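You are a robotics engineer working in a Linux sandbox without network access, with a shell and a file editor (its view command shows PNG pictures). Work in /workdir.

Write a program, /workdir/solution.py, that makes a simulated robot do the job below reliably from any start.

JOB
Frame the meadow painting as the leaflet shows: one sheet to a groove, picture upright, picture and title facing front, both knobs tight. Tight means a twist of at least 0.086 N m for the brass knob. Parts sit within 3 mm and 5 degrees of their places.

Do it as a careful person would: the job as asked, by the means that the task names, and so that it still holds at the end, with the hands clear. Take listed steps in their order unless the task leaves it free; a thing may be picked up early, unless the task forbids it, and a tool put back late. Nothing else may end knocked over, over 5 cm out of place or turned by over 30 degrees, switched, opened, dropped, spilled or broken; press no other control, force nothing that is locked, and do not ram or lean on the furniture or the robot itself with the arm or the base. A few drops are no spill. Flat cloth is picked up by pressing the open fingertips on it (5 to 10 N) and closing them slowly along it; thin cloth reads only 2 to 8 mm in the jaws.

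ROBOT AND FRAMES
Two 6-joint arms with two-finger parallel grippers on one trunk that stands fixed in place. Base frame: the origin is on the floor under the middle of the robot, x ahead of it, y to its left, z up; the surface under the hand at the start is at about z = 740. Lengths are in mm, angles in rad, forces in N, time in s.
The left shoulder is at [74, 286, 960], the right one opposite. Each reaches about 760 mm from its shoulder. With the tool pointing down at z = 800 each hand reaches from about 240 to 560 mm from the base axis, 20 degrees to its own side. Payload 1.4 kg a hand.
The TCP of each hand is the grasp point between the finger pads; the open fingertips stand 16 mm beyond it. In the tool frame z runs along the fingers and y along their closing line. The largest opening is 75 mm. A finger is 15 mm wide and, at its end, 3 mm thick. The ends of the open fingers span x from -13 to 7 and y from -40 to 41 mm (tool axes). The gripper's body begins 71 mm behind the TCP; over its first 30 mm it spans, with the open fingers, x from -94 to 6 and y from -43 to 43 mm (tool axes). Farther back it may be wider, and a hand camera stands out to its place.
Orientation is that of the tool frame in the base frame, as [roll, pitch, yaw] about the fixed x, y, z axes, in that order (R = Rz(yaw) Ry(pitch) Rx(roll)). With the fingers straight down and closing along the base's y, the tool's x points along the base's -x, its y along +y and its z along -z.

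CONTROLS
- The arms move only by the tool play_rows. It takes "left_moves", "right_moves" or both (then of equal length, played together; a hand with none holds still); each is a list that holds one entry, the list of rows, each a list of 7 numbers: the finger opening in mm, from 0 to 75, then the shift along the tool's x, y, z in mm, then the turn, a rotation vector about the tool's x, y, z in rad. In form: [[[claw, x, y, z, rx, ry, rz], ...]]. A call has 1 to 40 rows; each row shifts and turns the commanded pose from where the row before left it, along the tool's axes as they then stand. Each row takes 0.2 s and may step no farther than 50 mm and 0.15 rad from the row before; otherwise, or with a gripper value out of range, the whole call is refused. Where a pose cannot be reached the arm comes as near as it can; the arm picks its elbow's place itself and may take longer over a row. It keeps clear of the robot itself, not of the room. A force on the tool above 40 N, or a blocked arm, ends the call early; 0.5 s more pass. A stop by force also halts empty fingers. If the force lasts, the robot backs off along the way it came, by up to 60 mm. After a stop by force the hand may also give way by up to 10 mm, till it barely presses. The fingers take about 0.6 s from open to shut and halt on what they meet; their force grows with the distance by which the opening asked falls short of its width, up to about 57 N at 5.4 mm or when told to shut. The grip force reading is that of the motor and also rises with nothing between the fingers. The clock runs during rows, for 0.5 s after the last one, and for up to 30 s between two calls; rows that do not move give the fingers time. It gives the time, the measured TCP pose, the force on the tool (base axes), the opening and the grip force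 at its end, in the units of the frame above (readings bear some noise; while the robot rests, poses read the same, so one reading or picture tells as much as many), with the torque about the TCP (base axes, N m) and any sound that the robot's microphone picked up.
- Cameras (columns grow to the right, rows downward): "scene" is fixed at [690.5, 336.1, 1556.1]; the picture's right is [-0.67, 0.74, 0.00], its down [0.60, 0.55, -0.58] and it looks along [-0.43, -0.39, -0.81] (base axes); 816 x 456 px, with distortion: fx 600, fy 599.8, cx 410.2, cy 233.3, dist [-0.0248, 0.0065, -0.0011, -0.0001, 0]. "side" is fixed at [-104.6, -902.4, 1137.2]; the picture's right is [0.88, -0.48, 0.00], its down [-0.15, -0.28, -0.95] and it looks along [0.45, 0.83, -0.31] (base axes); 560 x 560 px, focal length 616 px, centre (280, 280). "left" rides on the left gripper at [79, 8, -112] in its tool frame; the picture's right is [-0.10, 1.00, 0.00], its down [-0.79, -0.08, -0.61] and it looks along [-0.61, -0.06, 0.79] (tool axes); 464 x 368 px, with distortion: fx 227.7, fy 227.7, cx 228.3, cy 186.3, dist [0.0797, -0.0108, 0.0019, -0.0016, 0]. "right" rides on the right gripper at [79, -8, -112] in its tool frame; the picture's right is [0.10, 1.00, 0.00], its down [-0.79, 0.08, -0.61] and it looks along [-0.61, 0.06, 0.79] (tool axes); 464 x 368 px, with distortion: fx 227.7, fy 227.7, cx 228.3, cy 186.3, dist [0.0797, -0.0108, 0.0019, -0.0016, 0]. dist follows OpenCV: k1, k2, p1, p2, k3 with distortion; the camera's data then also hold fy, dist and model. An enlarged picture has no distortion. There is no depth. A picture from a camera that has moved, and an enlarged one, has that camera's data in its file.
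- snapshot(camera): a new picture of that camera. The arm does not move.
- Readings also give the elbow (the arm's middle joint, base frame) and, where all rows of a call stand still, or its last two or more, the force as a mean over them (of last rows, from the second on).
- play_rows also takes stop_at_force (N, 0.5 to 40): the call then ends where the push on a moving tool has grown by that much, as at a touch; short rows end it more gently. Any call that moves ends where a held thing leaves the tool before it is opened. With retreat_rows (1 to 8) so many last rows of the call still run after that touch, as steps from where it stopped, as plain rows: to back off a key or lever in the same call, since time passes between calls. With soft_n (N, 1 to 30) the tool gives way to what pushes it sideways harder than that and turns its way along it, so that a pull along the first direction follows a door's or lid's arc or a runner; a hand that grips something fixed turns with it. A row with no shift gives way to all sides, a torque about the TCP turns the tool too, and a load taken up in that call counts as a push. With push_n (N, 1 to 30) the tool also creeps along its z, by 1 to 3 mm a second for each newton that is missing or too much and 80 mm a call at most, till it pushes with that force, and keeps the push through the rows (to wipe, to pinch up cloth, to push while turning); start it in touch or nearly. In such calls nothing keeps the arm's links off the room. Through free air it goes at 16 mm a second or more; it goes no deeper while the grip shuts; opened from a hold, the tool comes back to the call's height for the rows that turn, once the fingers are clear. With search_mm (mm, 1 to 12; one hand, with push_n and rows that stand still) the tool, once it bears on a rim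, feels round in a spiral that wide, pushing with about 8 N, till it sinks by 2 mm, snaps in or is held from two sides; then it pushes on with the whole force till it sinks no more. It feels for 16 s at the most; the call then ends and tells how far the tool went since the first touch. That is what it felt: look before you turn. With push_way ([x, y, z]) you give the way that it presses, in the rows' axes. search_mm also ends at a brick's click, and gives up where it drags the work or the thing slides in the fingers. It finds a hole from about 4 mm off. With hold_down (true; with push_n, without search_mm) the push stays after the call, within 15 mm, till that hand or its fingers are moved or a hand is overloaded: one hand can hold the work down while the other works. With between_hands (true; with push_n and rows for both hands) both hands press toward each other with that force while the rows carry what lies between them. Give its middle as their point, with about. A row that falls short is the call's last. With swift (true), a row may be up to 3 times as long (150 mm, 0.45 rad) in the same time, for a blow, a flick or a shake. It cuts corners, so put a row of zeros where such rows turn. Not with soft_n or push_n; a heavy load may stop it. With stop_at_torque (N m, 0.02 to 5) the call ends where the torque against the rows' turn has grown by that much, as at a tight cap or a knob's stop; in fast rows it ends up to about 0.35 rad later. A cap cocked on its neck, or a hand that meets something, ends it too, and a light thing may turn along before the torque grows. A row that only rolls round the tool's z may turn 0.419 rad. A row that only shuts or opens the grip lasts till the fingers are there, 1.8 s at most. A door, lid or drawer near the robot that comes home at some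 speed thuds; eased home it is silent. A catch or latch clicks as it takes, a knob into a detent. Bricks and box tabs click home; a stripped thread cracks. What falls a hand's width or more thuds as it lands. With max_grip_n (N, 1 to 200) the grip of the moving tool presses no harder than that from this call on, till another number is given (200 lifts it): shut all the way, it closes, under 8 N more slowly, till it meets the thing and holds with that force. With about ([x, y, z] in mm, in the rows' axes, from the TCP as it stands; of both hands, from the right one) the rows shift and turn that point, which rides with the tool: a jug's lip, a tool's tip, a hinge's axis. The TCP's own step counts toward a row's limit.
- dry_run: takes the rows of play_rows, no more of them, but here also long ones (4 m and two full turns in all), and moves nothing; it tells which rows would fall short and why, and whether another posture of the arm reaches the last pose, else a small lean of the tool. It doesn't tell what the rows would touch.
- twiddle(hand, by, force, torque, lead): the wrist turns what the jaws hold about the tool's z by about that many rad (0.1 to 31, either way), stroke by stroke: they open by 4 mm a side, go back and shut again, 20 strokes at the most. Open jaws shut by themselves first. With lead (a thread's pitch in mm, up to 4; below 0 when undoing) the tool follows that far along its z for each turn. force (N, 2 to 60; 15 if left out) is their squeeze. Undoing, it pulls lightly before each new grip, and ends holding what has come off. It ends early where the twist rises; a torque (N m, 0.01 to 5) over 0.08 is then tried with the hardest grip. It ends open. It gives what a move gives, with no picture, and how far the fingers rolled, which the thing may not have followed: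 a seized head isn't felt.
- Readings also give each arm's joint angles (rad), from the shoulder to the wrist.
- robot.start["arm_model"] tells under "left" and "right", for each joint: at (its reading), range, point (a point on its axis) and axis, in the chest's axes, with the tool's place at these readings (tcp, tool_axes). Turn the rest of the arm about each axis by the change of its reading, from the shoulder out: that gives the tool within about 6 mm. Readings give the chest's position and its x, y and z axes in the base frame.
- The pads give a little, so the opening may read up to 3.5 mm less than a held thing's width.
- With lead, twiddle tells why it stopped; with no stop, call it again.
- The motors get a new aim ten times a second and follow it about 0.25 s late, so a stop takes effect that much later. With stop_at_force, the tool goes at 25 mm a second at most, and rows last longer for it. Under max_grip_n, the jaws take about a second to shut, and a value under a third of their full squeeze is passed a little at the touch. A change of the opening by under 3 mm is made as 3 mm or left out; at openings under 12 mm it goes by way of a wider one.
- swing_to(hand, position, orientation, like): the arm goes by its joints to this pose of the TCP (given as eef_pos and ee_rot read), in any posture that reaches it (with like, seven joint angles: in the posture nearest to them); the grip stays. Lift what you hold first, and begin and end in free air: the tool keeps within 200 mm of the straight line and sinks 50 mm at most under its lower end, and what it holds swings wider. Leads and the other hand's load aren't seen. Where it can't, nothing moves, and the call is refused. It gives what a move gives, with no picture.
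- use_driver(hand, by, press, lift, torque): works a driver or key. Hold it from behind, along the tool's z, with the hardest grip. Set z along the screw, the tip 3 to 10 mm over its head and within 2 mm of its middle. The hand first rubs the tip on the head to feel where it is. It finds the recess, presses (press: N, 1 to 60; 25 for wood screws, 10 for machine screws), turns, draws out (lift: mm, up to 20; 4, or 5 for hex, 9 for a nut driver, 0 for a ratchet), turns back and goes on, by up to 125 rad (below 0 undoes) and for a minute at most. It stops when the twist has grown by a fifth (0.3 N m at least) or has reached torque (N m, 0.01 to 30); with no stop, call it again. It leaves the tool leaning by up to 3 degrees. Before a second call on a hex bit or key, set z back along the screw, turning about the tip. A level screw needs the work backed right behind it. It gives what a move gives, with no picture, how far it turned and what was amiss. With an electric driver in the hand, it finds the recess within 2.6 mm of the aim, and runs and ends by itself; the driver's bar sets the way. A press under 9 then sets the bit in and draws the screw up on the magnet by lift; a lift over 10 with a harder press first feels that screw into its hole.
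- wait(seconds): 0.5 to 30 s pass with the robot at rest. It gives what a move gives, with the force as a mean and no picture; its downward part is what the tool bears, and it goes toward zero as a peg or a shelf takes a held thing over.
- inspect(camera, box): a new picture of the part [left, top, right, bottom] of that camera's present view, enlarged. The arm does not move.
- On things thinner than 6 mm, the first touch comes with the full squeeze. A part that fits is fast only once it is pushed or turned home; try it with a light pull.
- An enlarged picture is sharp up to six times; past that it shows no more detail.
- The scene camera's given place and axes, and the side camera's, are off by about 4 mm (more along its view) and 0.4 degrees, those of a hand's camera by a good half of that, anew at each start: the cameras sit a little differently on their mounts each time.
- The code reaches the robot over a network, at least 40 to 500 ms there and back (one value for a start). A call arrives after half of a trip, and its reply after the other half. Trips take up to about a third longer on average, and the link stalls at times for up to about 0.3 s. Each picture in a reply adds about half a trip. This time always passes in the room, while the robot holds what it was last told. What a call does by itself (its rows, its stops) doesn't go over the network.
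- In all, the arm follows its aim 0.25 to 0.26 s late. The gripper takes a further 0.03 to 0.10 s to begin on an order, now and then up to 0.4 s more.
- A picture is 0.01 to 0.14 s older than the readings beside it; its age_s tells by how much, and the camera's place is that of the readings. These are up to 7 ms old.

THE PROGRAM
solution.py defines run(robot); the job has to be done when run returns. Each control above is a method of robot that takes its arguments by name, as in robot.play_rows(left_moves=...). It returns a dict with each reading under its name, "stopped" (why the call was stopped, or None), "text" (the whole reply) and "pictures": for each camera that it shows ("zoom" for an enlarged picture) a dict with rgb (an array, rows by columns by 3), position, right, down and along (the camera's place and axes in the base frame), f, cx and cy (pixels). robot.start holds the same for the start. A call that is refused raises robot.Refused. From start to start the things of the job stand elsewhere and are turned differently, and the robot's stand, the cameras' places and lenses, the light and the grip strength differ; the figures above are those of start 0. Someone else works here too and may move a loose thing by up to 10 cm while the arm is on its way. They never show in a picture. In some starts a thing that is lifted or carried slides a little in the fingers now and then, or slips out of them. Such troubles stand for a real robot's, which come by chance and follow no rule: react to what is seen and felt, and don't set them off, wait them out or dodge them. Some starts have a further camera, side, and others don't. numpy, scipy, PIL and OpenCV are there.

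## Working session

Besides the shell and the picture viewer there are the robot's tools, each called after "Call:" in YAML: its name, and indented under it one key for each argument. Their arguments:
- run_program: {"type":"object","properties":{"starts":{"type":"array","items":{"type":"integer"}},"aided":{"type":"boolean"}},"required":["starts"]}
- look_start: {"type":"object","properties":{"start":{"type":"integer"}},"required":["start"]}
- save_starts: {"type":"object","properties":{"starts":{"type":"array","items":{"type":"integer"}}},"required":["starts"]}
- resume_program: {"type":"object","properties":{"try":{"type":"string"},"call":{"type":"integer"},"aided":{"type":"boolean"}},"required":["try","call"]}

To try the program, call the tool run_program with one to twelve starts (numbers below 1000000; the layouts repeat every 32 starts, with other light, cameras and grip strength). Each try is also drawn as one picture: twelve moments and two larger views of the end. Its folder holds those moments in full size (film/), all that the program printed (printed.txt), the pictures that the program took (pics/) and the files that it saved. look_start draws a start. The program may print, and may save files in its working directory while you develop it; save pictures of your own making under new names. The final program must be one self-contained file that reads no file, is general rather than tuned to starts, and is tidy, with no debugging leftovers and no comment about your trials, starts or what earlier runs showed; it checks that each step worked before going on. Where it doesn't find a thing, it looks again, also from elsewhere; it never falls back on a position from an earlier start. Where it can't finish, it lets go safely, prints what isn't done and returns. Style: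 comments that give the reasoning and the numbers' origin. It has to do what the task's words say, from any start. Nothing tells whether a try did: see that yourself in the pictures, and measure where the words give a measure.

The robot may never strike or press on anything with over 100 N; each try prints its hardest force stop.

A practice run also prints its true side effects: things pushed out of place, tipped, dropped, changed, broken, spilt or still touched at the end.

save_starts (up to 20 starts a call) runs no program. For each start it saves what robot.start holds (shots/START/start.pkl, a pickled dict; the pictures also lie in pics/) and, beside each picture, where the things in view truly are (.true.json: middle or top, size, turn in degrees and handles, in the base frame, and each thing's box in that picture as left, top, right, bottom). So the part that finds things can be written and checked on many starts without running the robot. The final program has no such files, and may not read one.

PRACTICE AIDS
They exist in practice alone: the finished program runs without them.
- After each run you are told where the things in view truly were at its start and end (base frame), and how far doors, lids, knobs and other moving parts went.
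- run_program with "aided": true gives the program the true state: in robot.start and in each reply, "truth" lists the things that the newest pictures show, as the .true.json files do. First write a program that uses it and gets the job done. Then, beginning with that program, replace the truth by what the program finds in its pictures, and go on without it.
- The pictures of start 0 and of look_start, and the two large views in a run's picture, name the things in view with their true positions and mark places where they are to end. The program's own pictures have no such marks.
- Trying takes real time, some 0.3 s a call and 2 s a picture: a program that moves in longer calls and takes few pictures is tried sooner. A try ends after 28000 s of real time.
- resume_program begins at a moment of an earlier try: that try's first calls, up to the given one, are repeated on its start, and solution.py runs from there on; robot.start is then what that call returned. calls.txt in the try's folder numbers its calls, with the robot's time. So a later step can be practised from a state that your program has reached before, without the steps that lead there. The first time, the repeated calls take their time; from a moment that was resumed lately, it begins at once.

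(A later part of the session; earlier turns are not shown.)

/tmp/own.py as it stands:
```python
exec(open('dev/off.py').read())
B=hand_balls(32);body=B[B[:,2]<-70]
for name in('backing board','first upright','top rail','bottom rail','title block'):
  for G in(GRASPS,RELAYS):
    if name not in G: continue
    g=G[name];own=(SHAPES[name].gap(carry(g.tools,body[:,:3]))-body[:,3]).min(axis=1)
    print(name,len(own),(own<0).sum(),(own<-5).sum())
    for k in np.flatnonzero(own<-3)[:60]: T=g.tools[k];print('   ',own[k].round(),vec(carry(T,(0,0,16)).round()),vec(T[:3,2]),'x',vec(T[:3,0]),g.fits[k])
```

```bash
cd /workdir && cat dev/src/d_kin.py | sed -n 1,80p; . dev/env; python /tmp/own.py | head -120; cat /tmp/reach.py
```

```text
# ---------------------------------------------------------------------------
# The arms: where the readings put a hand, and where it truly is
# ---------------------------------------------------------------------------

HANDS = ["left", "right"]
JOINTS = [0, 1, 3, 4, 5, 6]  # the readings list seven joints; the third is a dummy
LEVERS = np.array([450, 450, 350, 220, 180, 120])  # mm that the hand sweeps for a radian of each joint
STIFFNESS = np.array([80, 80, 80, 10, 10, 10])  # N m for a radian that a joint is held off its command
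MASSES = np.array([0, 1.3, 1.0, 0.45, 0.4, 0.8])  # kg of each link; only the pattern of the sag rests on them

# What parts the true hand from its readings, as typical value and spread. The rows: the joints' zero (rad), their
# sag (rad per N m), their play (rad), the place of the arm's base, and the place of the camera on the hand.
FLAWS = np.array([np.zeros(6), np.array([0, 0.04, 0.04, 0.3, 0.5, 0]) * DEG,
                  np.array([0, 0, 0, 0.18, 0.15, 0.1]) * DEG, [0, 0, 0, 0, -0.9 * DEG, 0], np.zeros(6)])
FLAW_SPREAD = np.array([np.array([1, 1, 1, 2.3, 2.3, 2.5]) * DEG, np.array([0, 0.03, 0.05, 0.12, 0.4, 0]) * DEG,
                        np.array([0, 0, 0, 0.05, 0.1, 0.1]) * DEG, np.diag(spread((8, 4, 3), (0.3, 0.5, 0.1))),
                        np.diag(spread((2, 2, 3.5), 0.25))])


def wrap(angle):
    return (angle + np.pi) % (2 * np.pi) - np.pi


@functools.lru_cache(maxsize=None)
def hand_balls(opening):
    """Balls (x, y, z, radius) that fill the hand; the radii hold a margin that grows away from the fingertips."""
    balls = []
    for z in (14.5, 10, 5, 0, -6, -13, -21, -30, -40, -51, -63):
        far, thick = (np.interp(-z, -FINGER[:, 0], FINGER[:, k]) for k in (1, 2))
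        half = thick / 2
        for x in np.linspace(6 - half, far + half, int((6 - far) / (thick + 5)) + 2):
            balls += [(x, side * (opening / 2 + half), z, half + 0.8 + (14.5 - z) / 25) for side in (-1, 1)]
    balls += [(x, y, -78.5, 21) for x in (-82, -57, -32, -7) for y in (-29, -10, 10, 29)] + [(-84, 0, -100, 21)]
    balls += [(-44, 0, z, 36) for z in (-110, -140, -170)] + [(x, 0, -122, 17) for x in (0, 22, 44, 66)]
    return np.array(balls + [(88, y, -125, 25) for y in (-10, 10)])


class Arm:
    """A turret, three joints in one upright plane, and a yaw and a roll joint whose axes meet."""

    def __init__(self, start, hand):
        model = start["arm_model"][hand]
        chest = frame(np.array(start["chest axes"]).T, start["chest position"])
        self.hand = hand
        self.at, self.range = np.array(model["at"])[JOINTS], np.array(model["range"])[JOINTS]
        self.points = carry(chest, np.array(model["point"])[JOINTS])
        self.axes = unit(np.array(model["axis"])[JOINTS] @ chest[:3, :3].T)
        self.tool = chest @ frame(Rotation.from_matrix(np.array(model["tool_axes"]).T).as_matrix(), model["tcp"])
        self.outward = np.cross(self.axes[1], Z)
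        self.wrist = self.points[5] + self.axes[5] * ((self.points[4] - self.points[5]) @ self.axes[5])
        self.screws = frame(np.cross(np.eye(3), self.axes[:, None]), np.cross(self.points, self.axes))
        self.screws[:, 3, 3] = 0
        # Where the weight of each link bears.
        self.weights = np.r_[(self.points[:4] + self.points[1:5]) / 2,
                             carry(self.tool, [(-44, 0, -166), (-30, 0, -90)])]
        # Balls that fill the links: number of the link, middle, radius.
        yaw_motor = self.points[4] + 15 * unit(self.points[4] - self.wrist)
        self.limbs = [(k, self.points[k] + part * (self.points[k + 1] - self.points[k]), 55)
                      for k in (1, 2) for part in (0, 0.25, 0.5, 0.75)] + [(2, self.points[3], 48), (3, yaw_motor, 48)]
        self.flaws = FLAWS
        self.slack = np.eye(4)  # what the last picture showed of the true pose beyond the flaws
        self.aim = self.reading(start)  # the commanded pose, from which the rows count
        self.joints = self.goal = self.inverse(self.aim)[0]  # as read and as last asked for
        self.trim = np.zeros(3)  # added to the command, against the joints' softness and friction
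        self.trail = []  # the poses by which the hand came from free air to where it is
        self.ahead = []  # the postures that it is about to pass
        self.eye = inv(self.aim) @ Lens(start["pictures"][hand]).pose
        self.claw = self.opening = min(75, round(start[hand + "_gripper_width"]))  # as commanded and as read

    def reading(self, reply):
        rotation = Rotation.from_euler("xyz", reply[self.hand + "_ee_rot"]).as_matrix()
        return frame(rotation, reply[self.hand + "_eef_pos"])

    def links(self, joints):
        """How each link has moved from the model's own posture."""
        angle = (joints - self.at)[..., None, None]
        links = np.eye(4) + np.sin(angle) * self.screws + (1 - np.cos(angle)) * (self.screws @ self.screws)
        for k in range(1, 6):
backing board 188 18 10
    -3.0 [0 -49.0 140] [0 -1.0 -0.2] x [0 0.2 -1.0] True
    -12.0 [0 -49.0 140] [0 -1.0 -0.2] x [0 -0.2 1.0] True
    -12.0 [0 -49.0 140] [0 -0.9 -0.3] x [0 -0.3 0.9] True
    -11.0 [0 -49.0 139.0] [0 -0.9 -0.5] x [0 -0.5 0.9] True
    -8.0 [0 -49.0 139.0] [0 -0.8 -0.6] x [0 -0.6 0.8] True
    -8.0 [0 -29.0 140] [0 -1.0 -0.2] x [0 -0.2 1.0] True
    -4.0 [0 -29.0 140] [0 -0.9 -0.3] x [0 -0.3 0.9] True
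    -4.0 [0 29.0 140] [0 0.9 -0.3] x [0 0.3 0.9] True
    -8.0 [0 29.0 140] [0 1.0 -0.2] x [0 0.2 1.0] True
    -8.0 [0 49.0 139.0] [0 0.8 -0.6] x [0 0.6 0.8] True
    -11.0 [0 49.0 139.0] [0 0.9 -0.5] x [0 0.5 0.9] True
    -12.0 [0 49.0 140] [0 0.9 -0.3] x [0 0.3 0.9] True
    -12.0 [0 49.0 140] [0 1.0 -0.2] x [0 0.2 1.0] True
    -3.0 [0 49.0 140] [0 1.0 -0.2] x [0 -0.2 -1.0] True
backing board 10 0 0
first upright 428 32 20
    -11.0 [0 -2.0 44.0] [0 -0.7 -0.7] x [0 0.7 -0.7] True
    -11.0 [0 -2.0 64.0] [0 -0.7 -0.7] x [0 0.7 -0.7] True
    -9.0 [0 -2.0 96.0] [0 -0.7 0.7] x [0 0.7 0.7] True
    -20.0 [0 -2.0 116.0] [0 -0.7 0.7] x [0 0.7 0.7] True
    -21.0 [0 -2.0 136.0] [0 -0.7 0.7] x [0 0.7 0.7] True
    -13.0 [0 8.0 44.0] [0 0.7 -0.7] x [0 -0.7 -0.7] True
    -13.0 [0 8.0 64.0] [0 0.7 -0.7] x [0 -0.7 -0.7] True
    -9.0 [0 8.0 96.0] [0 0.7 0.7] x [0 -0.7 0.7] True
    -22.0 [0 8.0 116.0] [0 0.7 0.7] x [0 -0.7 0.7] True
    -27.0 [0 8.0 136.0] [0 0.7 0.7] x [0 -0.7 0.7] True
    -15.0 [-5.0 3.0 44.0] [-0.7 0 -0.7] x [0.7 0 -0.7] True
    -4.0 [-5.0 3.0 76.0] [-0.7 0 0.7] x [0.7 0 0.7] True
    -15.0 [-5.0 3.0 64.0] [-0.7 0 -0.7] x [0.7 0 -0.7] True
    -10.0 [-5.0 3.0 96.0] [-0.7 0 0.7] x [0.7 0 0.7] True
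    -20.0 [-5.0 3.0 116.0] [-0.7 0 0.7] x [0.7 0 0.7] True
    -21.0 [-5.0 3.0 136.0] [-0.7 0 0.7] x [0.7 0 0.7] True
    -15.0 [5.0 3.0 44.0] [0.7 0 -0.7] x [-0.7 0 -0.7] True
    -15.0 [5.0 3.0 64.0] [0.7 0 -0.7] x [-0.7 0 -0.7] True
    -4.0 [5.0 3.0 76.0] [0.7 0 0.7] x [-0.7 0 0.7] True
    -10.0 [5.0 3.0 96.0] [0.7 0 0.7] x [-0.7 0 0.7] True
    -20.0 [5.0 3.0 116.0] [0.7 0 0.7] x [-0.7 0 0.7] True
    -21.0 [5.0 3.0 136.0] [0.7 0 0.7] x [-0.7 0 0.7] True
first upright 10 0 0
top rail 214 16 16
    -27.0 [0 -52.0 9.0] [0 -0.9 -0.5] x [0 -0.5 0.9] True
    -19.0 [0 -52.0 9.0] [0 -0.8 -0.6] x [0 -0.6 0.8] True
    -13.0 [0 -51.0 8.0] [0 -0.6 -0.8] x [0 -0.8 0.6] True
    -12.0 [0 -29.0 9.0] [0 -0.9 -0.5] x [0 -0.5 0.9] True
    -10.0 [0 -29.0 9.0] [0 -0.8 -0.6] x [0 -0.6 0.8] True
    -10.0 [0 29.0 9.0] [0 0.8 -0.6] x [0 0.6 0.8] True
    -12.0 [0 29.0 9.0] [0 0.9 -0.5] x [0 0.5 0.9] True
    -13.0 [0 51.0 8.0] [0 0.6 -0.8] x [0 0.8 0.6] True
    -19.0 [0 52.0 9.0] [0 0.8 -0.6] x [0 0.6 0.8] True
    -27.0 [0 52.0 9.0] [0 0.9 -0.5] x [0 0.5 0.9] True
    -19.0 [2.0 -51.0 10] [0.7 -0.7 0] x [-0.7 -0.7 0] False
    -19.0 [2.0 51.0 10] [0.7 0.7 0] x [-0.7 0.7 0] False
    -19.0 [-2.0 -51.0 10] [-0.7 -0.7 0] x [0.7 -0.7 0] False
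    -19.0 [-2.0 51.0 10] [-0.7 0.7 0] x [0.7 0.7 0] False
    -19.0 [0 -51.0 12.0] [0 -0.7 0.7] x [0 -0.7 -0.7] False
    -19.0 [0 51.0 12.0] [0 0.7 0.7] x [0 0.7 -0.7] False
bottom rail 178 6 2
    -6.0 [0 -49.0 12.0] [0 -0.7 0.7] x [0 -0.7 -0.7] False
    -6.0 [0 49.0 12.0] [0 0.7 0.7] x [0 0.7 -0.7] False
title block 168 0 0
title block 10 0 0
exec(open('dev/logic.py').read().split('for n in map')[0])
def bench(n):
    R=Fake2(n%26);W=truth_bench(Dry(R),all_truth(n%26));R.W=W;W.lost.clear();R.steps=[];R.width=dict(left=18,right=18)
    if n%26 in LEAF: x,y,a=LEAF[n%26];W.put('leaflet',W.pose('foot')@level(x,y,TABLE_Z-FOOT_Z,a))
    if n>=26: synth(W,n)
    return W
if __name__=='__main__':
  sets={'top':GRASPS[SHEETS[0]],
  'deep62':Grasps().add([(0,y,SHEET_HEIGHT-62) for y in(-42,0,42)],X,2,(-10,0,10)),
  'corner':Grasps().add([(0,y,z) for y in(-44,44) for z in(45,60,80,100,120)],X,2,range(-100,101,10)),
  }
  for n in(1005,1013,1014,1017,1021,1029,1031,1033,1034):
    W=bench(n);W.put('foot',level(430,W.pose('foot')[1,3],FOOT_Z,0))
    for name in SHEETS[:2]:
        L=W.finished(name);out=[]
        for k,g in sets.items():
            for a in L.arms.values():
                P=L.pose(name);t=L.taking(a,name,None,g)
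                # the hand must not meet the sheet itself
                B=hand_balls(32);body=B[B[:,2]<-70]
                own=np.array([(SHAPES[name].gap(carry(T,body[:,:3]))-body[:,3]).min() for T in g.tools])>-3
                t=np.where(own,t,-9);b=t.argmax()
                out.append(f"{k}:{a.hand[0]} {t[b]:.2f}"+(f" {vec(carry(g.tools[b],(0,0,16))[1:].round())} t{np.degrees(np.arctan2(g.tools[b][1,2],-g.tools[b][2,2])):.0f}" if t[b]>0 else ''))
        print(n,sh(name),six(L.pose(name))[[0,1,5]].round(),' | '.join(out))
```

```bash
cd /workdir && cat dev/src/g_worker.py
```

```text
# ---------------------------------------------------------------------------
# Moving and looking
# ---------------------------------------------------------------------------

RAW_HAND, RAW_FIXED = spread(9, 3), spread(8, 0.5)  # the cameras' errors at the start, the arms' own offset included
HAND_DOUBT = spread(1.1, 0.2)  # twice what the fitted flaws typically leave of a hand's error
FIXED_DOUBT = spread((2, 2, 3), 0.1)  # and what is left of a fixed camera's, once it is set right
DOWN = turn(Y, 180)
PARKED = {"left": shift(235, 400, 1015) @ DOWN, "right": shift(235, -430, 1015) @ DOWN}


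def lying(mm, degrees):
    """The doubt about a thing that stands on the table."""
    return spread((mm, mm, 0), (0, 0, degrees))


class Worker(Bench):
    """The bench together with the robot that works on it."""

    def __init__(self, robot):
        super().__init__(robot.start)
        self.robot, self.reply = robot, robot.start
        self.lenses = {camera: Lens(data) for camera, data in robot.start["pictures"].items()}
        self.fixed = [camera for camera in self.lenses if camera not in HANDS]
        self.grasp = {}  # with which each part was last taken
        self.failures = 0  # of the present step

    def note(self, reply):
        self.reply = reply
        for hand, arm in self.arms.items():
            arm.joints, arm.opening = arm.inverse(arm.reading(reply))[0], round(reply[hand + "_gripper_width"])

    def play(self, arm, aims, **limits):
        """Command these poses, a row each."""
        for first in range(0, len(aims), 40):
            rows, reached = [], arm.aim
            for aim in aims[first:first + 40]:
                # The robot rounds a row to 0.1 mm and 0.01 degrees; counting on from that keeps it from adding up.
                step = untwist(inv(reached) @ aim)
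                rows.append([float(arm.claw), *step[:3].round(1).tolist(), *((step[3:] / DEG).round(2) * DEG).tolist()])
                reached = reached @ twist(np.array(rows[-1][1:]))
            self.note(self.robot.play_rows(**{arm.hand + "_moves": [rows]}, **limits))
            arm.aim = reached
            stopped = self.reply["stopped"] or apart(arm.aim, arm.reading(self.reply))[0] > 30 and "it fell short"
            if stopped:
                arm.aim, arm.goal, arm.trim = arm.reading(self.reply), arm.joints, np.zeros(3)
            for each in self.arms.values():
                for name in self.things(each.hand):
                    if each.claw == 0 and not self.grips(each, self.grasp[name]):
                        self.put(name, shift(*self.pose(name)[:2, 3], TABLE_Z) @ rests(SHAPES[name])[0])
                        self.lost.add(name)
                        raise Trouble(f"the {name} slipped out of the {each.hand} hand")
            if stopped:
                raise Trouble(f"the {arm.hand} hand was stopped: {stopped}")

    def grips(self, arm, grasp):
        """Whether the opening suits this grasp. The pads give by up to 3.5 mm, on a sheet by 1 mm."""
        return max(grasp.widths[0] - 4.5, 0.5) < self.reply[arm.hand + "_gripper_width"] < grasp.widths[0] + 2.5

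    def follow(self, arm, postures, stride=32.0, rest=2):
        """Go through the postures in rows of `stride` mm at most, and of 0.13 rad, which is near the limit.

        The arm creeps on by up to a millimetre after a move, so the readings only hold after some rows of rest.
        """
        way = [arm.inverse(arm.aim)[0]]
        for posture in postures:
            fine = arm.forward(np.linspace(way[-1], posture, 9))
            steps = untwist(inv(fine[:-1]) @ fine[1:]) * 8
            rows = max(np.linalg.norm(steps[:, :3], axis=1).max() / stride,
                       np.linalg.norm(steps[:, 3:], axis=1).max() / min(0.13, stride / 100))
            way += list(np.linspace(way[-1], posture, int(rows) + 2)[1:])
        self.play(arm, arm.forward(np.array(way[1:] + way[-1:] * rest)))

    def glide(self, arm, *poses, stride=10.0, strain=0.0, rest=2):
        """Take the tool along straight lines through these true poses, with the joints commanded on by the strain."""
        way = [arm.pose(arm.goal)]
        for pose in poses:
            far, angle = apart(way[-1], pose)
            count = int(max(far / stride, angle / 7.2)) + 1
            way += [blend(way[-1], pose, (k + 1) / count) for k in range(count)]
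        postures = arm.solve(shift(*arm.trim) @ np.array(way[1:]))
        if arm.room(postures).min() < -0.02:
            raise Trouble(f"the {arm.hand} hand cannot reach there")
        arm.goal = arm.solve(poses[-1])[0]
        self.follow(arm, postures + strain, 1.5 * stride, rest)
        for pose in poses:
            loop = [k for k, old in enumerate(arm.trail) if max(apart(old, pose)) < 2]
            arm.trail = arm.trail[:loop[0] + 1] if loop else arm.trail + [pose]

    def retreat(self, arm):
        """Back out by the way that the hand came in."""
        if arm.claw == 0 and arm.opening > 0 and not self.things(arm.hand):
            self.set_claw(arm, min(arm.opening + 8, 75))
        trail, arm.trail, arm.ahead, arm.goal, arm.trim = arm.trail[::-1], [], [], arm.joints, np.zeros(3)
        self.glide(arm, arm.pose(), *trail, stride=5)

    def settle(self, arm, pose, tolerance, point=(0, 0, 0), run_up=(), rounds=5):
        """Glide to the pose and trim the command till the readings put that point of the tool where it belongs.

        Friction holds the joints back by up to 2 mm against the way they go, so a run-up in the direction of the
        move that follows makes the trim hold good for that move.
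        """
        miss = np.zeros(3)
        for _ in range(rounds):
            # The joints stick and slip by about a millimetre, so the whole miss would overshoot.
            arm.trim = np.clip(arm.trim + 0.7 * miss, -10, 10)
            self.glide(arm, *run_up, pose, stride=4)
            miss = carry(pose, point) - carry(arm.pose(), point)
            if np.linalg.norm(miss * (1, 1, 0.5)) < tolerance:  # height matters least
                return
            if np.linalg.norm(miss + arm.trim) > 13:
                raise Trouble(f"something is in the way of the {arm.hand} hand")

    def relax(self, arm):
        """Command the hand to where it is, so that it no longer presses."""
        arm.trim = np.zeros(3)
        self.glide(arm, arm.pose(), stride=4)

    def go(self, arm, posture):
        """Go to a posture round all things, if there is a way."""
        route = self.path(arm, posture)
        if route is not None:
            arm.slack, arm.trim, arm.goal, arm.trail, arm.ahead = np.eye(4), np.zeros(3), posture, [], []
            # The arm trails its command and would cut corners, so it rests for a row at each.
            self.follow(arm, np.repeat(route[1:], 2, axis=0))
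            arm.trail = [arm.pose(posture)]
        return route is not None

    def park(self, arm):
        home = arm.inverse(PARKED[arm.hand])[0]
        return np.abs(home - arm.joints).max() < 0.05 or self.go(arm, home)

    def travel(self, arm, posture):
        """Go to a posture. The other hand is sent home if it is in the way."""
        if not (self.go(arm, posture) or (self.park(self.other(arm)) and self.go(arm, posture))):
            raise Trouble(f"no free way for the {arm.hand} hand")

    def make_way(self, arm, tools):
        """Send the other hand home if it is near any of these poses of the tool."""
        other = self.other(arm)
        postures = arm.solve(np.array(tools))
        if arm.room(postures).min() < 0:
            raise Trouble(f"the {arm.hand} hand cannot reach there")
        middles, radii = self.company(arm, postures)
        if (between(middles, *self.company(other)) - radii).min() < 25:
            self.park(other)

    def set_claw(self, arm, opening, **limits):
        arm.claw = opening
        self.play(arm, [arm.aim, arm.aim], **limits)

    # Looking -----------------------------------------------------------------

    def lens(self, camera):
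        arm = self.arms.get(camera)
        return self.lenses[camera].at(arm.pose() @ arm.camera()) if arm else self.lenses[camera]

    def picture(self, camera, focus=None):
        """A new picture with its true pose, enlarged on the points of the focus if they fill little of it."""
        lens = self.lens(camera)
        pixels = np.array([(0, 0), lens.size]) if focus is None else lens.pixels(carry(inv(lens.pose), focus))
        low, high = np.clip(pixels.min(axis=0) - 8, 0, lens.size), np.clip(pixels.max(axis=0) + 8, 0, lens.size)
        # Past four times, the edges are wider than the fit's reach.
        half = lens.size * np.clip(((high - low) / lens.size).max(), 0.25, 1) / 2
        middle = np.clip((low + high) / 2, half, lens.size - half)
        if half[0] < 0.42 * lens.size[0]:
            box = [int(edge) for edge in (*(middle - half), *(middle + half))]
            picture = Picture(self.robot.inspect(camera=camera, box=box)["pictures"]["zoom"])
        else:
            picture = Picture(self.robot.snapshot(camera=camera)["pictures"][camera])
        picture.pose = lens.pose
        return picture

    def links(self, name):
        """The chain of a thing or a hand for a view. An arm may slip between views, so each keeps its present pose."""
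        chain = self.chain(name)
        return [self.arms[chain[0]].pose(), *chain] if chain[0] in HANDS else chain

    def view(self, camera, lens, names, eye=None):
        """The view of these things through a lens. Unless its chain is given, a hand's camera rides on the hand."""
        eye = eye or ([*self.links(camera), self.arms[camera].camera()] if camera in HANDS else [lens.pose, camera])
        held = [name for hand in HANDS for name in self.things(hand)]
        screens = [(SHAPES[name], self.links(name)) for name in self.known() + held if name not in names]
        for hand, arm in self.arms.items():
            if hand == camera:
                screens.append((hand_shape(arm.opening), eye + [inv(arm.camera())]))
            else:
                middles, radii = arm.balls(arm.joints[None], hand_balls(arm.opening)[-6:])
                screens.append((Balls(middles[0], radii), []))
                screens.append((hand_shape(arm.opening), self.links(hand) if self.things(hand) else [arm.pose()]))
        return View(lens, eye, {name: (SHAPES[name], self.links(name)) for name in names}, screens)

    def all_poses(self):
        """The poses that the chains name; for a hand, that is its error."""
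        return {**self.poses, **dict.fromkeys(HANDS, np.eye(4))}

    def attempt(self, views, doubts):
        """A fit that is yet to be solved, in which the views' cameras are in doubt as well."""
        eyes = {link: FIXED_DOUBT if link in self.fixed else HAND_DOUBT
                for view in views for link in view.camera if isinstance(link, str)}
        return Fit({**dict.fromkeys(eyes, np.eye(4)), **self.all_poses()}, {**eyes, **doubts}, views)

    def match(self, views, doubts):
        """Fit the views' bodies, of which the first is the one that matters most."""
        name, *around = views[0].bodies
        fit = self.attempt(views, doubts).solve(name)
        if fit.support(name) > 0.72 and not fit.misses(*around):
            return fit
        # Things slip and get pushed, so they are also sought farther off; that needs clearly better evidence.
        wider = Fit(fit.prior, {thing: (5 if thing == name else 3.5) * root for thing, root in fit.free.items()}, views)
        return wider if wider.solve(name).score() > fit.score() + 8 else fit

    def believe(self, fit):
        """Take over the fitted poses, unless the first body, or the others as a whole, are not there."""
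        first, *others = fit.bodies
        # A wooden part that has turned still shows half of its edges; so does one in bad light.
        amiss = fit.misses(first, share=0.45 if self.failures % 2 or first in FAINT else 0.62)
        # One that has slid along itself shows all but its ends.
        missing = [first] * bool(amiss or first not in FAINT and fit.least_support(first, credit=4) < 0.33)
        missing += others[:fit.misses(*others)]
        if missing:
            self.lost.update(missing)
            raise Trouble(f"the {missing[-1]} is not where it should be")
        for name in fit.free:
            if name in HANDS:
                arm = self.arms[name]
                arm.slack = rigid(arm.pose() @ fit[name] @ inv(arm.pose()) @ arm.slack)
            elif name in self.poses:
                self.poses[name] = fit[name]

    def look(self, cameras, doubts, focus=None, beside=()):
        """Correct the doubted things' poses by those cameras that show the first of them, or else by the fixed ones."""
        names = [name for name in dict.fromkeys([*doubts, *beside]) if name in SHAPES]

        def shows(camera):
            view = self.view(camera, self.lens(camera), names[:1], [self.lens(camera).pose])
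            view.trace(self.all_poses(), 2)
            return len(view.seen) >= 15

        cameras = list(filter(shows, cameras)) or list(filter(shows, self.fixed))
        views = [self.view(camera, self.picture(camera, focus), names) for camera in cameras]
        if views:
            self.believe(self.match(views, doubts))

    def watch(self, arm, target, cost, limit=np.inf):
        """Take the arm's camera to look at the target from where the cost, a function of its lens, is low."""
        joints, cameras = self.lookouts(arm, target, (170, 400))
        efforts = np.linalg.norm((joints - arm.joints) * LEVERS, axis=1) / 4000
        efforts += np.linalg.norm(target - cameras[:, :3, 3], axis=1) / 400
        pick = np.argsort(efforts + self.random.random(len(efforts)))[:90]
        costs = {k: cost(self.lenses[arm.hand].at(cameras[k])) for k in pick}
        best = sorted((k for k in pick if costs[k] < limit), key=lambda k: costs[k] + efforts[k])
        return any(self.go(arm, joints[k]) for k in best[:5])

    # Finding the arms' flaws -------------------------------------------------

    def survey(self, views=9):
        """Look at the three large things from postures that differ as much as they can, and fit the flaws to that."""
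        bases, sightings = ("foot", "board", "rack"), []
        for arm in self.arms.values():
            self.park(self.other(arm))
            choice = np.concatenate([self.lookouts(arm, self.pose(base)[:3, 3], (210, 380))[0] for base in bases])
            been = [arm.joints]
            while len(been) <= views and len(choice):
                novelty = cdist(choice, been).min(axis=1)
                # The first looks stay close to home, while little is known.
                pick = novelty.argmin() if len(been) == 1 else np.argsort(-novelty)[len(choice) // (4 * len(been))]
                posture, choice = choice[pick], np.delete(choice, pick, axis=0)
                if not self.go(arm, posture):
                    continue
                been.append(posture)
                sightings += self.sight(arm, bases, RAW_HAND / (1 if sum(s[0] is arm for s in sightings) < 6 else 3))
                self.fit_flaws(bases, sightings)
        return all(sum(s[0] is arm for s in sightings) >= 6 for arm in self.arms.values())

    def family(self, base):
        """A thing and the parts on it that show firm edges; the sheets lean in their slots."""
        return [base] + [name for name in self.things(base) if name not in SHEETS]

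    def sight(self, arm, bases, doubt):
        """For each large thing in a new picture: arm, joints, its name, the camera's pose from it, and a weight."""
        picture, sightings = self.picture(arm.hand), []
        view = self.view(arm.hand, picture, [name for base in bases for name in self.family(base)])
        whole = Fit(self.all_poses(), {arm.hand: doubt, **dict.fromkeys(bases, lying(2, 0.7))}, [view]).solve()
        for base in bases:
            views = [self.view(arm.hand, picture, self.family(base))]
            fit = Fit(whole.poses(), {arm.hand: spread(5, 1.5)}, views).refine(views, self.family(base))
            if sum(fit.count.values()) > 45 and fit.support(base) > 0.4:
                covariance = fit.root(arm.hand) @ fit.root(arm.hand).T + spread(0.3, 0.07) ** 2
                sightings.append((arm, arm.joints, base, inv(fit[base]) @ arm.pose() @ fit[arm.hand] @ arm.camera(),
                                  np.linalg.inv(np.linalg.cholesky(covariance))))
        return sightings

    def fit_flaws(self, bases, sightings):
        """Least squares on both arms' flaws and the places of the large things."""
        if not sightings:
            return
        size, loose = FLAWS.size, lying(8, 3)[:, [0, 1, 5]]

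        def unpack(z):
            flaws, moves = FLAWS + FLAW_SPREAD * z[:2 * size].reshape(2, *FLAWS.shape), z[2 * size:].reshape(-1, 3)
            poses = {base: self.poses[base] @ twist(loose @ move) for base, move in zip(bases, moves)}
            return dict(zip(HANDS, flaws)), poses

        def misses(z):
            (flaws, poses), found = unpack(z), [z]
            for hand, arm in self.arms.items():
                mine = [s[1:] for s in sightings if s[0] is arm]
                if mine:
                    joints, names, cameras, weights = zip(*mine)
                    eye, tools = arm.eye @ twist(flaws[hand][4]), arm.model(np.array(joints), flaws[hand])
                    seen = np.array([poses[name] for name in names]) @ np.array(cameras) @ inv(eye)
                    miss = np.einsum("nij,nj->ni", weights, untwist(inv(seen) @ tools))
                    # A wrong sighting, or one of a thing that was moved, loses its say.
                    found.append((miss / (1 + (miss ** 2).sum(axis=1, keepdims=True) / 15) ** 0.35).ravel())
            return np.concatenate(found)

        known = [(arm.flaws - FLAWS) / np.where(FLAW_SPREAD > 0, FLAW_SPREAD, 1) for arm in self.arms.values()]
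        flaws, poses = unpack(least_squares(misses, np.r_[np.ravel(known), np.zeros(3 * len(bases))], max_nfev=12).x)
        self.poses.update(poses)
        for hand, arm in self.arms.items():
            arm.flaws = flaws[hand]
```

```bash
cd /workdir && cat dev/src/h_find.py; cat dev/src/b_shapes.py
```

```text
# ---------------------------------------------------------------------------
# Finding the things
# ---------------------------------------------------------------------------

TILE = 125.0  # half the width of a patch that is searched at a time; more than anyone moves a thing
TILES = [np.array([x, y, TABLE_Z]) for y in range(-575, 576, 230) for x in (290, 520)]  # all that the hands reach


def square(middle, reach):
    return middle + reach * np.array([(x, y, 0) for x in (-1, 0, 1) for y in (-1, 0, 1)])


def around(points, reach):
    return np.concatenate([points + corner for corner in itertools.product((-reach, reach), repeat=3)])


def footprint(name, pose):
    return cv2.convexHull(carry(pose, SHAPES[name].corners)[:, :2].astype(np.float32))


class Seeker(Worker):

    def __init__(self, robot):
        super().__init__(robot)
        self.refuted = {name: [] for name in SHAPES}  # where each thing was sought in vain
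        self.searches = dict.fromkeys(SHAPES, 0)  # and how often in a row
        self.first = {}  # the tone of each fixed camera's first clear view

    def explore(self):
        """Find the large things roughly, and by them the flaws of the arms."""
        for name, (base, pose) in STORED.items():
            self.put(name, pose, base)
        for arm in self.arms.values():
            self.park(arm)
        pictures = {camera: self.picture(camera) for camera in self.fixed}
        self.first = {camera: picture.tone.round().astype(np.uint8) for camera, picture in pictures.items()}
        self.spot(pictures, RAW_FIXED)
        # What the fixed cameras do not show well, the hands' cameras seek from high up.
        for _, x, y in itertools.product(range(3), (680, 430), (0, 280, -330)):
            hand = self.unexplored() and self.free_watch(square((x, y, 880), 200), anew=True)
            if hand:
                self.spot({hand: self.aligned(hand, RAW_HAND)}, RAW_HAND / 2)
        if self.unexplored():
            raise Trouble(f"the {self.unexplored()[0]} is nowhere to be seen")
        if not any(self.survey() for _ in range(3)):
            raise Trouble("the hands' cameras do not recognise the bench")

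    def spot(self, pictures, doubt):
        """Put those large things on the bench that these pictures show nearly whole."""
        for name in self.unexplored():
            guesses, fits = np.concatenate([self.guesses(name, middle + 60 * X, TILE) for middle in TILES]), []
            for rival in scan(pictures.values(), self.assembly(name), guesses, 14, 3):
                self.put(name, rival.astype(float))
                views = [self.view(camera, picture, self.family(name), [picture.pose, camera + " picture"])
                         for camera, picture in pictures.items()]
                fit = self.attempt(views, {name: lying(10, 3), **{view.camera[1]: doubt for view in views}}).solve()
                # A few edges of a thing that is mostly out of the picture or hidden would fit in many places.
                beads = carry(fit[name], BEADS[name])
                share = max(picture.shows(carry(inv(picture.pose), beads)).mean() for picture in pictures.values())
                fits += [fit] * bool(share > 0.7 and sum(fit.count.values()) > 55 and self.room_for(name, fit[name])
                                     and fit.support(*fit.bodies) > (0.7 if name in FAINT else 0.8))
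                del self.holder[name]
            if fits:
                self.put(name, max(fits, key=lambda fit: fit.support(*fit.bodies) - 0.02 * fit.z @ fit.z)[name])

    def aligned(self, camera, doubt):
        """A new picture whose pose is set right by the large things that are known."""
        picture = self.picture(camera)
        names = [name for base in LARGE if base in self.holder for name in self.family(base)]
        if names:
            view = self.view(camera, picture, names, [picture.pose, "picture"])
            picture.pose = rigid(picture.pose @ self.attempt([view], {"picture": doubt}).solve()["picture"])
        return picture

    def assembly(self, name):
        """A thing with all that stands on it, as one body."""
        if not self.things(name):
            return SHAPES[name]
        whole = Shape().join(SHAPES[name], np.eye(4))
        for part in self.things(name):
            whole = whole if part == "clear pane" else whole.join(SHAPES[part], self.poses[part])
        return whole

    def berths(self, name):
        """The places that are made for a part, each as holder and pose."""
        found = [("foot", SEATS[name])] + [STORED.get(name) or SLOTS[name]]
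        found += [(holder, pose @ FLIP) for holder, pose in found if name not in SHEETS + KNOBS]
        return [(holder, pose) for holder, pose in found if holder in self.holder]

    def guesses(self, name, middle, reach):
        """Poses in which a thing may lie within reach of that place, 14 mm apart for a large one and else 5 mm."""
        if name in LARGE:
            # These stand upright and face the robot, more or less.
            step, lying_poses, turns = 14, shift(z=LARGE[name] - TABLE_Z)[None], np.arange(-42, 43, 6)
        else:
            step, lying_poses, turns = 5, rests(SHAPES[name]), np.arange(0, 360, 10)
        offsets = np.arange(-reach, reach + 1, step)
        spots = np.array([(middle[0] + x, middle[1] + y, TABLE_Z) for x in offsets for y in offsets])
        for base in [base for base in ("board", "foot", "rack") if base in self.holder and name not in LARGE]:
            spots[SHAPES[base].gap(carry(inv(self.pose(base)), spots + 5 * Z)) < 0, 2] = LARGE[base]
        poses = (frame(rot(turns[:, None] * DEG * Z))[:, None] @ lying_poses).astype(np.float32)
        poses = np.tile(poses, (len(spots), 1, 1, 1, 1))
        poses[..., :3, 3] += spots[:, None, None]
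        berths = [] if name in LARGE else [self.pose(holder) @ pose for holder, pose in self.berths(name)]
        near = [pose for pose in berths if np.abs(pose[:2, 3] - middle[:2]).max() < reach + 20]
        return np.r_[poses.reshape(-1, 4, 4), np.reshape(near, (-1, 4, 4)).astype(np.float32)]

    def overview(self):
        """Clear the fixed cameras' view and set their poses right; for each, where nothing has come since the start."""
        for arm in self.arms.values():
            self.park(arm)
        views, unchanged = [], {}
        for camera in self.fixed:
            picture = self.aligned(camera, RAW_FIXED)
            self.lenses[camera].pose, unchanged[camera] = picture.pose, picture.unchanged(self.first[camera])
            views.append(self.view(camera, picture, ["slab"], [picture.pose]))
        # All places count from the arms' joints, and these sit up to 15 mm off on their slab.
        self.put("slab", np.eye(4))
        self.put("slab", Fit(self.all_poses(), {"slab": lying(8, 0.3)}, views).solve()["slab"])
        return unchanged

    def free_watch(self, points, anew=False):
        """Take the nearer free hand to where its camera shows most of the points; that hand, or None.

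        With `anew`, a view that differs from the present one is preferred.
        """
        target, poses = points.mean(axis=0), self.all_poses()

        def cost(lens):
            sight, old = (unit(target - each.pose[:3, 3]) for each in (lens, self.lens(arm.hand)))
            hidden = ~lens.shows(carry(inv(lens.pose), points) * (1.1, 1.1, 1))
            for shape, chain in self.view(arm.hand, lens, [], [lens.pose]).screens:
                to_body = inv(place(poses, chain))
                hidden |= shape.hides(carry(to_body, points), carry(to_body, lens.pose[:3, 3]))
            # Steep views show no heights, flat ones no holes.
            return 4 * hidden.mean() + 2 * abs(sight[2] + 0.7) - anew * min(2 * np.linalg.norm(sight - old), 1)

        for arm in sorted(self.arms.values(), key=lambda arm: np.linalg.norm(arm.points[0] - target)):
            if not self.things(arm.hand) and (self.watch(arm, target, cost)
                                              or self.park(self.other(arm)) and self.watch(arm, target, cost)):
                return arm.hand
        return None

    def suspects(self, name, middle, by_hand, masks):
        """Likeness and pose of the best matches in one patch, as the fixed cameras show it or a hand's camera."""
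        shape, patch = self.assembly(name), square(middle, TILE)
        cameras = [self.free_watch(patch)] if by_hand else self.fixed
        pictures = []
        for camera in cameras:
            if camera and self.lens(camera).shows(carry(inv(self.lens(camera).pose), patch)).any():
                pictures.append(self.picture(camera, square(middle, TILE + shape.bound.radii)))
                self.explain(pictures[-1])
                if camera in masks:
                    pictures[-1].pass_over(masks[camera], self.lenses[camera])
                # Colour rules out the floor and the table's edge, but also a part that lies on the foot.
                if name not in (*LARGE, *SHEETS) and self.searches[name] % 2 == 0:
                    pictures[-1].explained |= pictures[-1].plain(middle)
        if not pictures:
            return []
        found = scan(pictures, shape, self.guesses(name, middle, TILE), 14 if name in LARGE else 5, 6)
        # Among the many edges of the floor or a hand anything fits somehow, but no better than it does beside.
        beside = frame(np.tile(np.eye(3), (9, 1, 1)), square(np.zeros(3), 22))
        values = [np.mean([likeness(each, shape, beside @ pose, 1) for each in pictures], axis=0) for pose in found]
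        return [(value[4] - np.median(value), pose) for value, pose in zip(values, found) if self.room_for(name, pose)]

    def explain(self, picture):
        """Strike out the edges of the things that are not sought, and all that is printed on them."""
        names = [name for name in self.known() if not self.lost & set(self.chain(name))]
        view = View(picture, [picture.pose], {name: (SHAPES[name], self.chain(name)) for name in names})
        if names:
            view.trace(self.poses, 2)
            picture.explained[tuple(picture.pixels(view.seen).round().astype(int).T[::-1])] = 1
        for name in {*SHEETS, "leaflet"} & {*names}:
            corners = carry(inv(picture.pose) @ self.pose(name), SHAPES[name].corners)
            if corners[:, 2].min() > 30:
                cv2.fillConvexPoly(picture.explained, cv2.convexHull(picture.pixels(corners).astype(np.int32)), 1)
        picture.explained = cv2.dilate(picture.explained, np.ones((5, 5)))

    def room_for(self, name, pose):
        """Whether a thing at that pose would be outside of all others, but for its tenon and its very surface."""
        if name in LARGE:
            others = [footprint(base, self.pose(base)) for base in LARGE if base != name and base in self.holder]
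            # Two of these may seem to overlap by 10 mm along a whole side.
            return all(cv2.intersectConvexConvex(footprint(name, pose), other)[0] < 2000 for other in others)
        beads = BEADS[name][BEADS[name][:, 2] >= 0]
        core = carry(pose, 0.7 * beads + 0.3 * beads.mean(axis=0))
        return np.mean(self.gaps(name, core) < -0.5) < 0.2

    def identify(self, name, pose, views):
        """The best fit of a thing about that pose to these views."""
        def fitted(rival):
            self.put(name, rival.astype(float))
            return self.attempt(views, {name: lying(4, 2) if name in LARGE else spread(3, 5)}).solve(name)

        def best(fits):
            return max(fits, key=lambda fit: (self.room_for(name, fit[name]), fit.evidence()))

        shape, pictures = self.assembly(name), [view.picture for view in views]
        if name in LARGE:
            return best(map(fitted, [pose, *scan(pictures, shape, self.guesses(name, pose[:3, 3], 20), 14, 3)]))
        rivals = [pose, *scan(pictures, shape, self.guesses(name, carry(pose, shape.centroid), 20), 4)]
        if name in KNOBS:
            # A knob is round: it never lies aslant, and any turn about its axis will do. Its y is to point up.
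            return best(fitted(rival @ turn(Z, np.arctan2(-rival[2, 0], rival[2, 1]) / DEG)) for rival in rivals)
        fit = best(map(fitted, rivals + scan(pictures, shape, tumbles(shape, pose), 6, tumbled=True)))
        # Which way round a part lies shows only in its small edges, so its half turns are tried in full.
        flips = [shift(*shape.centroid) @ turn(axis, 180) @ shift(*-shape.centroid) for axis in (X, Y, Z)]
        return best([fit] + [fitted(fit[name] @ flip) for flip in flips if name not in SHEETS])

    def confirm(self, name, pose, again=True):
        """Look closely at a suspect from two sides. If it is there, it gets the pose that fits best."""
        shape, views = self.assembly(name), []
        focus = carry(pose, shape.corners)
        self.put(name, pose.astype(float))
        for anew in (False, True):
            hand = self.free_watch(focus[::len(focus) // 24 + 1], anew)
            if hand is None:
                return False
            picture = self.picture(hand, around(focus, 25))
            views.append(self.view(hand, picture, self.family(name), [picture.pose, f"picture {len(views)}"]))
        fit = self.identify(name, pose, views)
        seen, moved = fit.sees(*fit.bodies), carry(fit[name], shape.centroid) - carry(pose, shape.centroid)
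        if again and seen and np.linalg.norm(moved) > 20:
            return self.confirm(name, fit[name], again=False)  # some of it may be out of these pictures
        # A long part fits along the table's edge but for its ends, so edges in all directions have to be found.
        there = seen and self.room_for(name, fit[name]) and (name in FAINT or fit.least_support(name) > 0.52)
        self.put(name, fit[name] if there else pose)
        if there:
            self.lost.remove(name)
            self.berth(name)
        return there

    def berth(self, name):
        """Count a part to the thing in whose slot or on whose spot it is. In the frame it may be wedged aslant."""
        for holder, berth in [] if name in LARGE else self.berths(name):
            far, angle = apart(self.pose(holder) @ berth, self.pose(name))
            leeway = 3 if holder == "foot" and name in PRESSES else 1
            if far < 6 * leeway and (angle < 7 * leeway or name in KNOBS):
                self.put(name, inv(self.pose(holder)) @ self.pose(name), holder)

    def slide(self, name):
        """The doubt about a held part: flat pads let it slide along them and turn about their closing line."""
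        hold = inv(self.poses[name])
        turns, zero = hold[:3, :3], np.zeros((3, 3))
        adjoint = np.block([[turns, np.cross(np.eye(3), hold[:3, 3]) @ turns], [zero, turns]])
        return adjoint @ spread((1.5, 0.4, 1.5), (0.3, 1.3, 0.4))

    def locate_held(self, name):
        """Find a part anew that has slid or turned far in the fingers."""
        hand, held, corners = self.holder[name], self.poses[name], carry(self.pose(name), SHAPES[name].corners)
        cameras = [hand, *self.fixed, self.free_watch(corners[::len(corners) // 24 + 1], anew=True)]
        views = [self.view(camera, self.picture(camera, around(corners, 60)), [name]) for camera in cameras if camera]
        # These are all the holds in which the pads, about 9 mm beyond the TCP, are still on the same faces.
        moves = np.random.default_rng(0).uniform(-1, 1, (200000, 6)) * (150, 0, 150, 0, 60 * DEG, 0)
        holds = twist(moves) @ held
        holds = holds[SHAPES[name].gap(carry(inv(holds), [9 * Z]))[:, 0] < 8]
        tool, pictures, fits = self.arms[hand].pose(), [view.picture for view in views], []
        for rival in [tool @ held, *scan(pictures, SHAPES[name], tool @ holds, 5, 6, tumbled=True)]:
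            self.poses[name] = twist(untwist(inv(tool) @ rival @ inv(held)) * (1, 0, 1, 0, 1, 0)) @ held
            fits.append(self.attempt(views, {name: 4 * self.slide(name), hand: HAND_DOUBT}).solve(name))
        self.poses[name] = held
        self.believe(max(fits, key=Fit.evidence))
        self.lost.remove(name)

    def locate(self, name):
        """Make sure of a thing's pose, and seek it if it is not where it was."""
        self.lost.add(name)
        if self.holder.get(name) in HANDS:
            return self.locate_held(name)
        last = self.pose(name) if name in self.holder else None
        if last is not None and self.confirm(name, last) or self.search(name, last):
            self.searches[name] = 0
            return
        self.searches[name] += 1
        self.holder.pop(name, None)
        if last is not None:
            self.put(name, last)
        raise Trouble(f"the {name} is nowhere to be seen")

    def search(self, name, last):
        """Seek a thing with the fixed cameras and then with the hands' own, each time first near its last pose."""
        nearby = [] if last is None else [np.array([*last[:2, 3], TABLE_Z])]
        for by_hand, middles in itertools.product((False, True), (nearby, TILES)):
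            unchanged = self.overview() if middles and not by_hand else {}
            # A part that has left its place is first sought only where something new has turned up.
            masks = unchanged if nearby and name not in LARGE and self.searches[name] % 4 < 2 else {}
            found = [(value, pose, carry(pose, SHAPES[name].centroid))
                     for middle in middles for value, pose in self.suspects(name, middle, by_hand, masks)]
            for _ in range(4):
                if found:
                    # A place that was looked at in vain gives way to others, but it may be tried again later.
                    _, pose, spot = max(found, key=lambda suspect: suspect[0] - 0.05 * sum(
                        np.linalg.norm(suspect[2] - old) < 30 for old in self.refuted[name]))
                    if self.confirm(name, pose):
                        return True
                    self.refuted[name].append(spot)
                    found = [suspect for suspect in found if np.linalg.norm(suspect[2] - spot) > 30]
        return False


# ---------------------------------------------------------------------------
# The kit, measured in enlarged pictures. All bodies have x toward the back of
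# the frame, y to its left and z up.
# ---------------------------------------------------------------------------

TABLE_Z = 740.0
FOOT_Z, BOARD_Z, RACK_Z = 762.0, 761.0, 749.0  # top faces, which hold the origins of these three
FRAME_X = 14.0  # plane of the frame on the foot
POST_Y = 64.0
POST_HEIGHT, STUD_HEIGHT = 157.0, 28.0
POST_TENON, RAIL_TENON, TITLE_TENON = 16.0, 10.0, 8.0
RAIL_LENGTH = 100.6
RAIL_FLOOR = 14.0  # the sheets stand on the floor of the bottom rail's channel
GROOVE_PITCH, GROOVE_WIDTH = 6.2, 3.1
SHEET_WIDTH, SHEET_HEIGHT = 112.0, 148.0
TOP_HEIGHT = 20.0
THREAD, PITCH = 4.6, 0.8  # a knob slides down its stud to this height; from there on it is screwed
SHEETS = ["backing board", "meadow painting", "window mount", "clear pane"]  # from the rear groove to the front one
POSTS, KNOBS = ["first upright", "second upright"], ["first knob", "second knob"]


def foot_shape():
    shape = Shape().box(span(0, 96), span(0, 190), (-20, 0))
    for side in (-1, 1):
        shape.rim(span(FRAME_X, 22.8), span(side * POST_Y, 12.8), 0)
    return shape.rim(span(FRAME_X, 10.8), span(0, 60.8), 0).rim(span(-29, 8.8), span(0, 40.8), 0)


def board_shape():
    shape = Shape().box(span(0, 190), span(0, 260), (-20.7, 0))
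    return shape.rim(span(0, 8.8), span(85, 40.8), 0).rim(span(45, 10.8), span(-65, 60.8), 0)


def rack_shape():
    shape = Shape().box(span(0, 160), span(0, 280), (-8, 0))
    for x, y, side in itertools.product((-50, 52), (-70, 70), (-1, 1)):
        shape.box(span(x + side * 5.5, 8), span(y, 80), (0, 22))
    return shape


def post_shape():
    """Origin on the shoulder above the tenon; the grooves face +y."""
    shape, top = Shape(), POST_HEIGHT
    shape.block((-16, 16), (-7, 7), (0, top)).tenon(11, 6, POST_TENON)
    shape.rod(0, 0, (top, top + STUD_HEIGHT - 1), 2.4).rim((-16, 16), (-7, 7), top)
    shape.line((-16, 13, 0), (-16, -7, 0), (16, -7, 0), (16, 13, 0))
    walls = [-16] + [k * GROOVE_PITCH + s * GROOVE_WIDTH / 2 for k in (-1.5, -0.5, 0.5, 1.5) for s in (-1, 1)] + [16]
    for a, b in zip(walls[::2], walls[1::2]):
        # The last 4 mm of each rib are bevelled as a lead-in for the sheets.
        shape.block((a, b), (7, 13), (0, top - 2)).line((a, 13, 0), (b, 13, 0))
    for x in walls:
        # One rib looks like the next, so in full length they would outvote the edges that tell them apart.
        shape.line((x, 13, top - 4), (x, 13, 0 if abs(x) == 16 else top - 30))
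    return shape.line((-16, -7, 0), (-16, -7, top)).line((16, -7, 0), (16, -7, top))


def rail_shape():
    """Origin on the shoulder above the tenon."""
    ys = span(0, RAIL_LENGTH)
    half = [(16, 0), (16, 20), (11.7, 20), (11.7, RAIL_FLOOR)]
    shape = Shape().profile(half + [(-x, z) for x, z in half[::-1]], ys).tenon(5, 30, RAIL_TENON)
    return shape.block((-16, 16), ys, (0, RAIL_FLOOR)).block((-16, -11.7), ys, (0, 20)).block((11.7, 16), ys, (0, 20))


def top_shape():
    """Origin under the middle. Only the channel for the sheets tells the underside from the top."""
    shape = Shape().box(span(0, 32), span(0, 142), (0, TOP_HEIGHT)).rim(span(0, 23.7), span(0, 116.3), 0)
    for y, z in itertools.product((-POST_Y, POST_Y), (0, TOP_HEIGHT)):
        shape.ring(0, y, z, 3.15, 8)
    return shape


def title_shape():
    """Origin on the shoulder above the tenon; the plate is on the sloping face."""
    section, ys = [(-9, 0), (7, 0), (7, 16), (-1, 16), (-9, 2)], span(0, 68)
    shape = Shape().profile(section, ys).solid([(x, y, z) for x, z in section for y in ys])
    low, high = (-8.5, 3.5), (-2.1, 14.8)
    shape.line(*[(x, y, z) for (x, z), y in ((low, -31), (low, 31), (high, 31), (high, -31), (low, -31))])
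    return shape.tenon(4, 20, TITLE_TENON)


def knob_shape():
    """Origin under the middle: a knurled collar with a ball on it."""
    return Shape().rod(0, 0, (1.5, 10), 8.9).ring(0, 0, 10, 8.9).ball((0, 0, 15.3), 6.3)


def sheet_shape(side=0.0, end=0.0, window=False):
    """Origin under the middle of the lower edge. A picture or a window may leave borders of these widths."""
    xs, ys, zs = (-1, 1), span(0, SHEET_WIDTH), (0, SHEET_HEIGHT)
    shape, (a, b), (c, d) = Shape().box(xs, ys, zs), span(0, SHEET_WIDTH - 2 * side), (end, SHEET_HEIGHT - end)
    for x in xs[:bool(side) + window]:
        shape.line((x, a, c), (x, b, c), (x, b, d), (x, a, d), (x, a, c))
    if window:
        shape.opaque = (Shape().block(xs, (ys[0], a), zs).block(xs, (b, ys[1]), zs)
                        .block(xs, ys, (0, c)).block(xs, ys, (d, SHEET_HEIGHT)).solids)
    return shape


def leaflet_shape():
    """Origin under the lower edge of its sheet, which leans back by 30 degrees on a stand with two ribs."""
    shape = Shape().line((0, -210, 1), (153, -210, 265), (153, 210, 265), (0, 210, 1)).rim((0, 193), (-210, 210), 1)
    shape.solid([(x + back, y, z) for x, z in ((0, 0), (153, 265)) for y in (-210, 210) for back in (0, 2)])
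    for rib in (-126, 126):
        shape.line((5, rib, 1), (183, rib, 1), (123, rib, 210))
        shape.solid([(x, y, z) for x, z in ((2, 0), (183, 0), (123, 210)) for y in span(rib, 2)])
    return shape


# The robot's mast, and the table.
SURROUNDINGS = Shape().block((-100, 30), span(0, 120), (860, 1800)).block((0, 2000), span(0, 3000), (0, TABLE_Z))
# Till the large things are found, the hands stay above the uprights' studs, and farther out above the leaflet.
UNEXPLORED = copy.deepcopy(SURROUNDINGS).block((170, 2000), span(0, 3000), (0, 935))
UNEXPLORED.block((600, 2000), span(0, 3000), (0, 985))

SHAPES = {"slab": Shape().box((-80, 164), span(0, 868), (796, 860)),  # the arms stand on it
          "leaflet": leaflet_shape(), "foot": foot_shape(), "board": board_shape(), "rack": rack_shape(),
          "bottom rail": rail_shape(), "top rail": top_shape(), "title block": title_shape(),
          **dict.fromkeys(POSTS, post_shape()), **dict.fromkeys(KNOBS, knob_shape()),
          **dict(zip(SHEETS, [sheet_shape(), sheet_shape(8, 10), sheet_shape(12, 16, True), sheet_shape(3, 3, True)]))}

LARGE = {"board": BOARD_Z, "foot": FOOT_Z, "rack": RACK_Z, "leaflet": TABLE_Z}  # each with its origin's height
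FAINT = ["board", "rack", *SHEETS, *KNOBS]  # pale, clear or shiny: a good part of their edges may not show

# Where the board and the rack keep their parts.
STORED = {POSTS[0]: ("board", shift(62, 85)), POSTS[1]: ("board", shift(62, 15)),
          KNOBS[0]: ("board", shift(-62, 105)), KNOBS[1]: ("board", shift(-62, 60)),
          "top rail": ("board", shift(-58, -45)),
          **{name: ("rack", shift(x, y)) for name, (x, y) in zip(SHEETS, [(52, -70), (52, 70), (-50, -70), (-50, 70)])}}
# The board has slots for these two as well, but they mostly lie about.
SLOTS = {"bottom rail": ("board", shift(45, -65)), "title block": ("board", shift(0, 85))}


# A finger is a wedge with a straight edge at x = 6. Its sections: z, the x of the slanting edge, thickness.
FINGER = np.array([(16, -6, 3), (-8, -26, 6), (-26, -44, 10), (-42, -66, 16), (-56, -95, 21), (-71, -95, 21)], float)


@functools.lru_cache(maxsize=None)
def hand_shape(opening):
    """The hand without its camera, in the tool's frame; measured in side views."""
    shape = Shape()
    for side in (-1, 1):
        for pair in zip(FINGER, FINGER[1:]):
            shape.solid([(x, side * (opening / 2 + y), z) for z, far, thick in pair
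                         for x, y in ((6, 0), (6, thick), (far, 0), (far, min(thick, 3 + thick / 3)))])
    shape.block((-95, 6), (-42, 42), (-93, -64)).block((-96, -73), (-14, 14), (-110, -93))
    return shape.rod(-44, 0, (-198, -93), 30)
```

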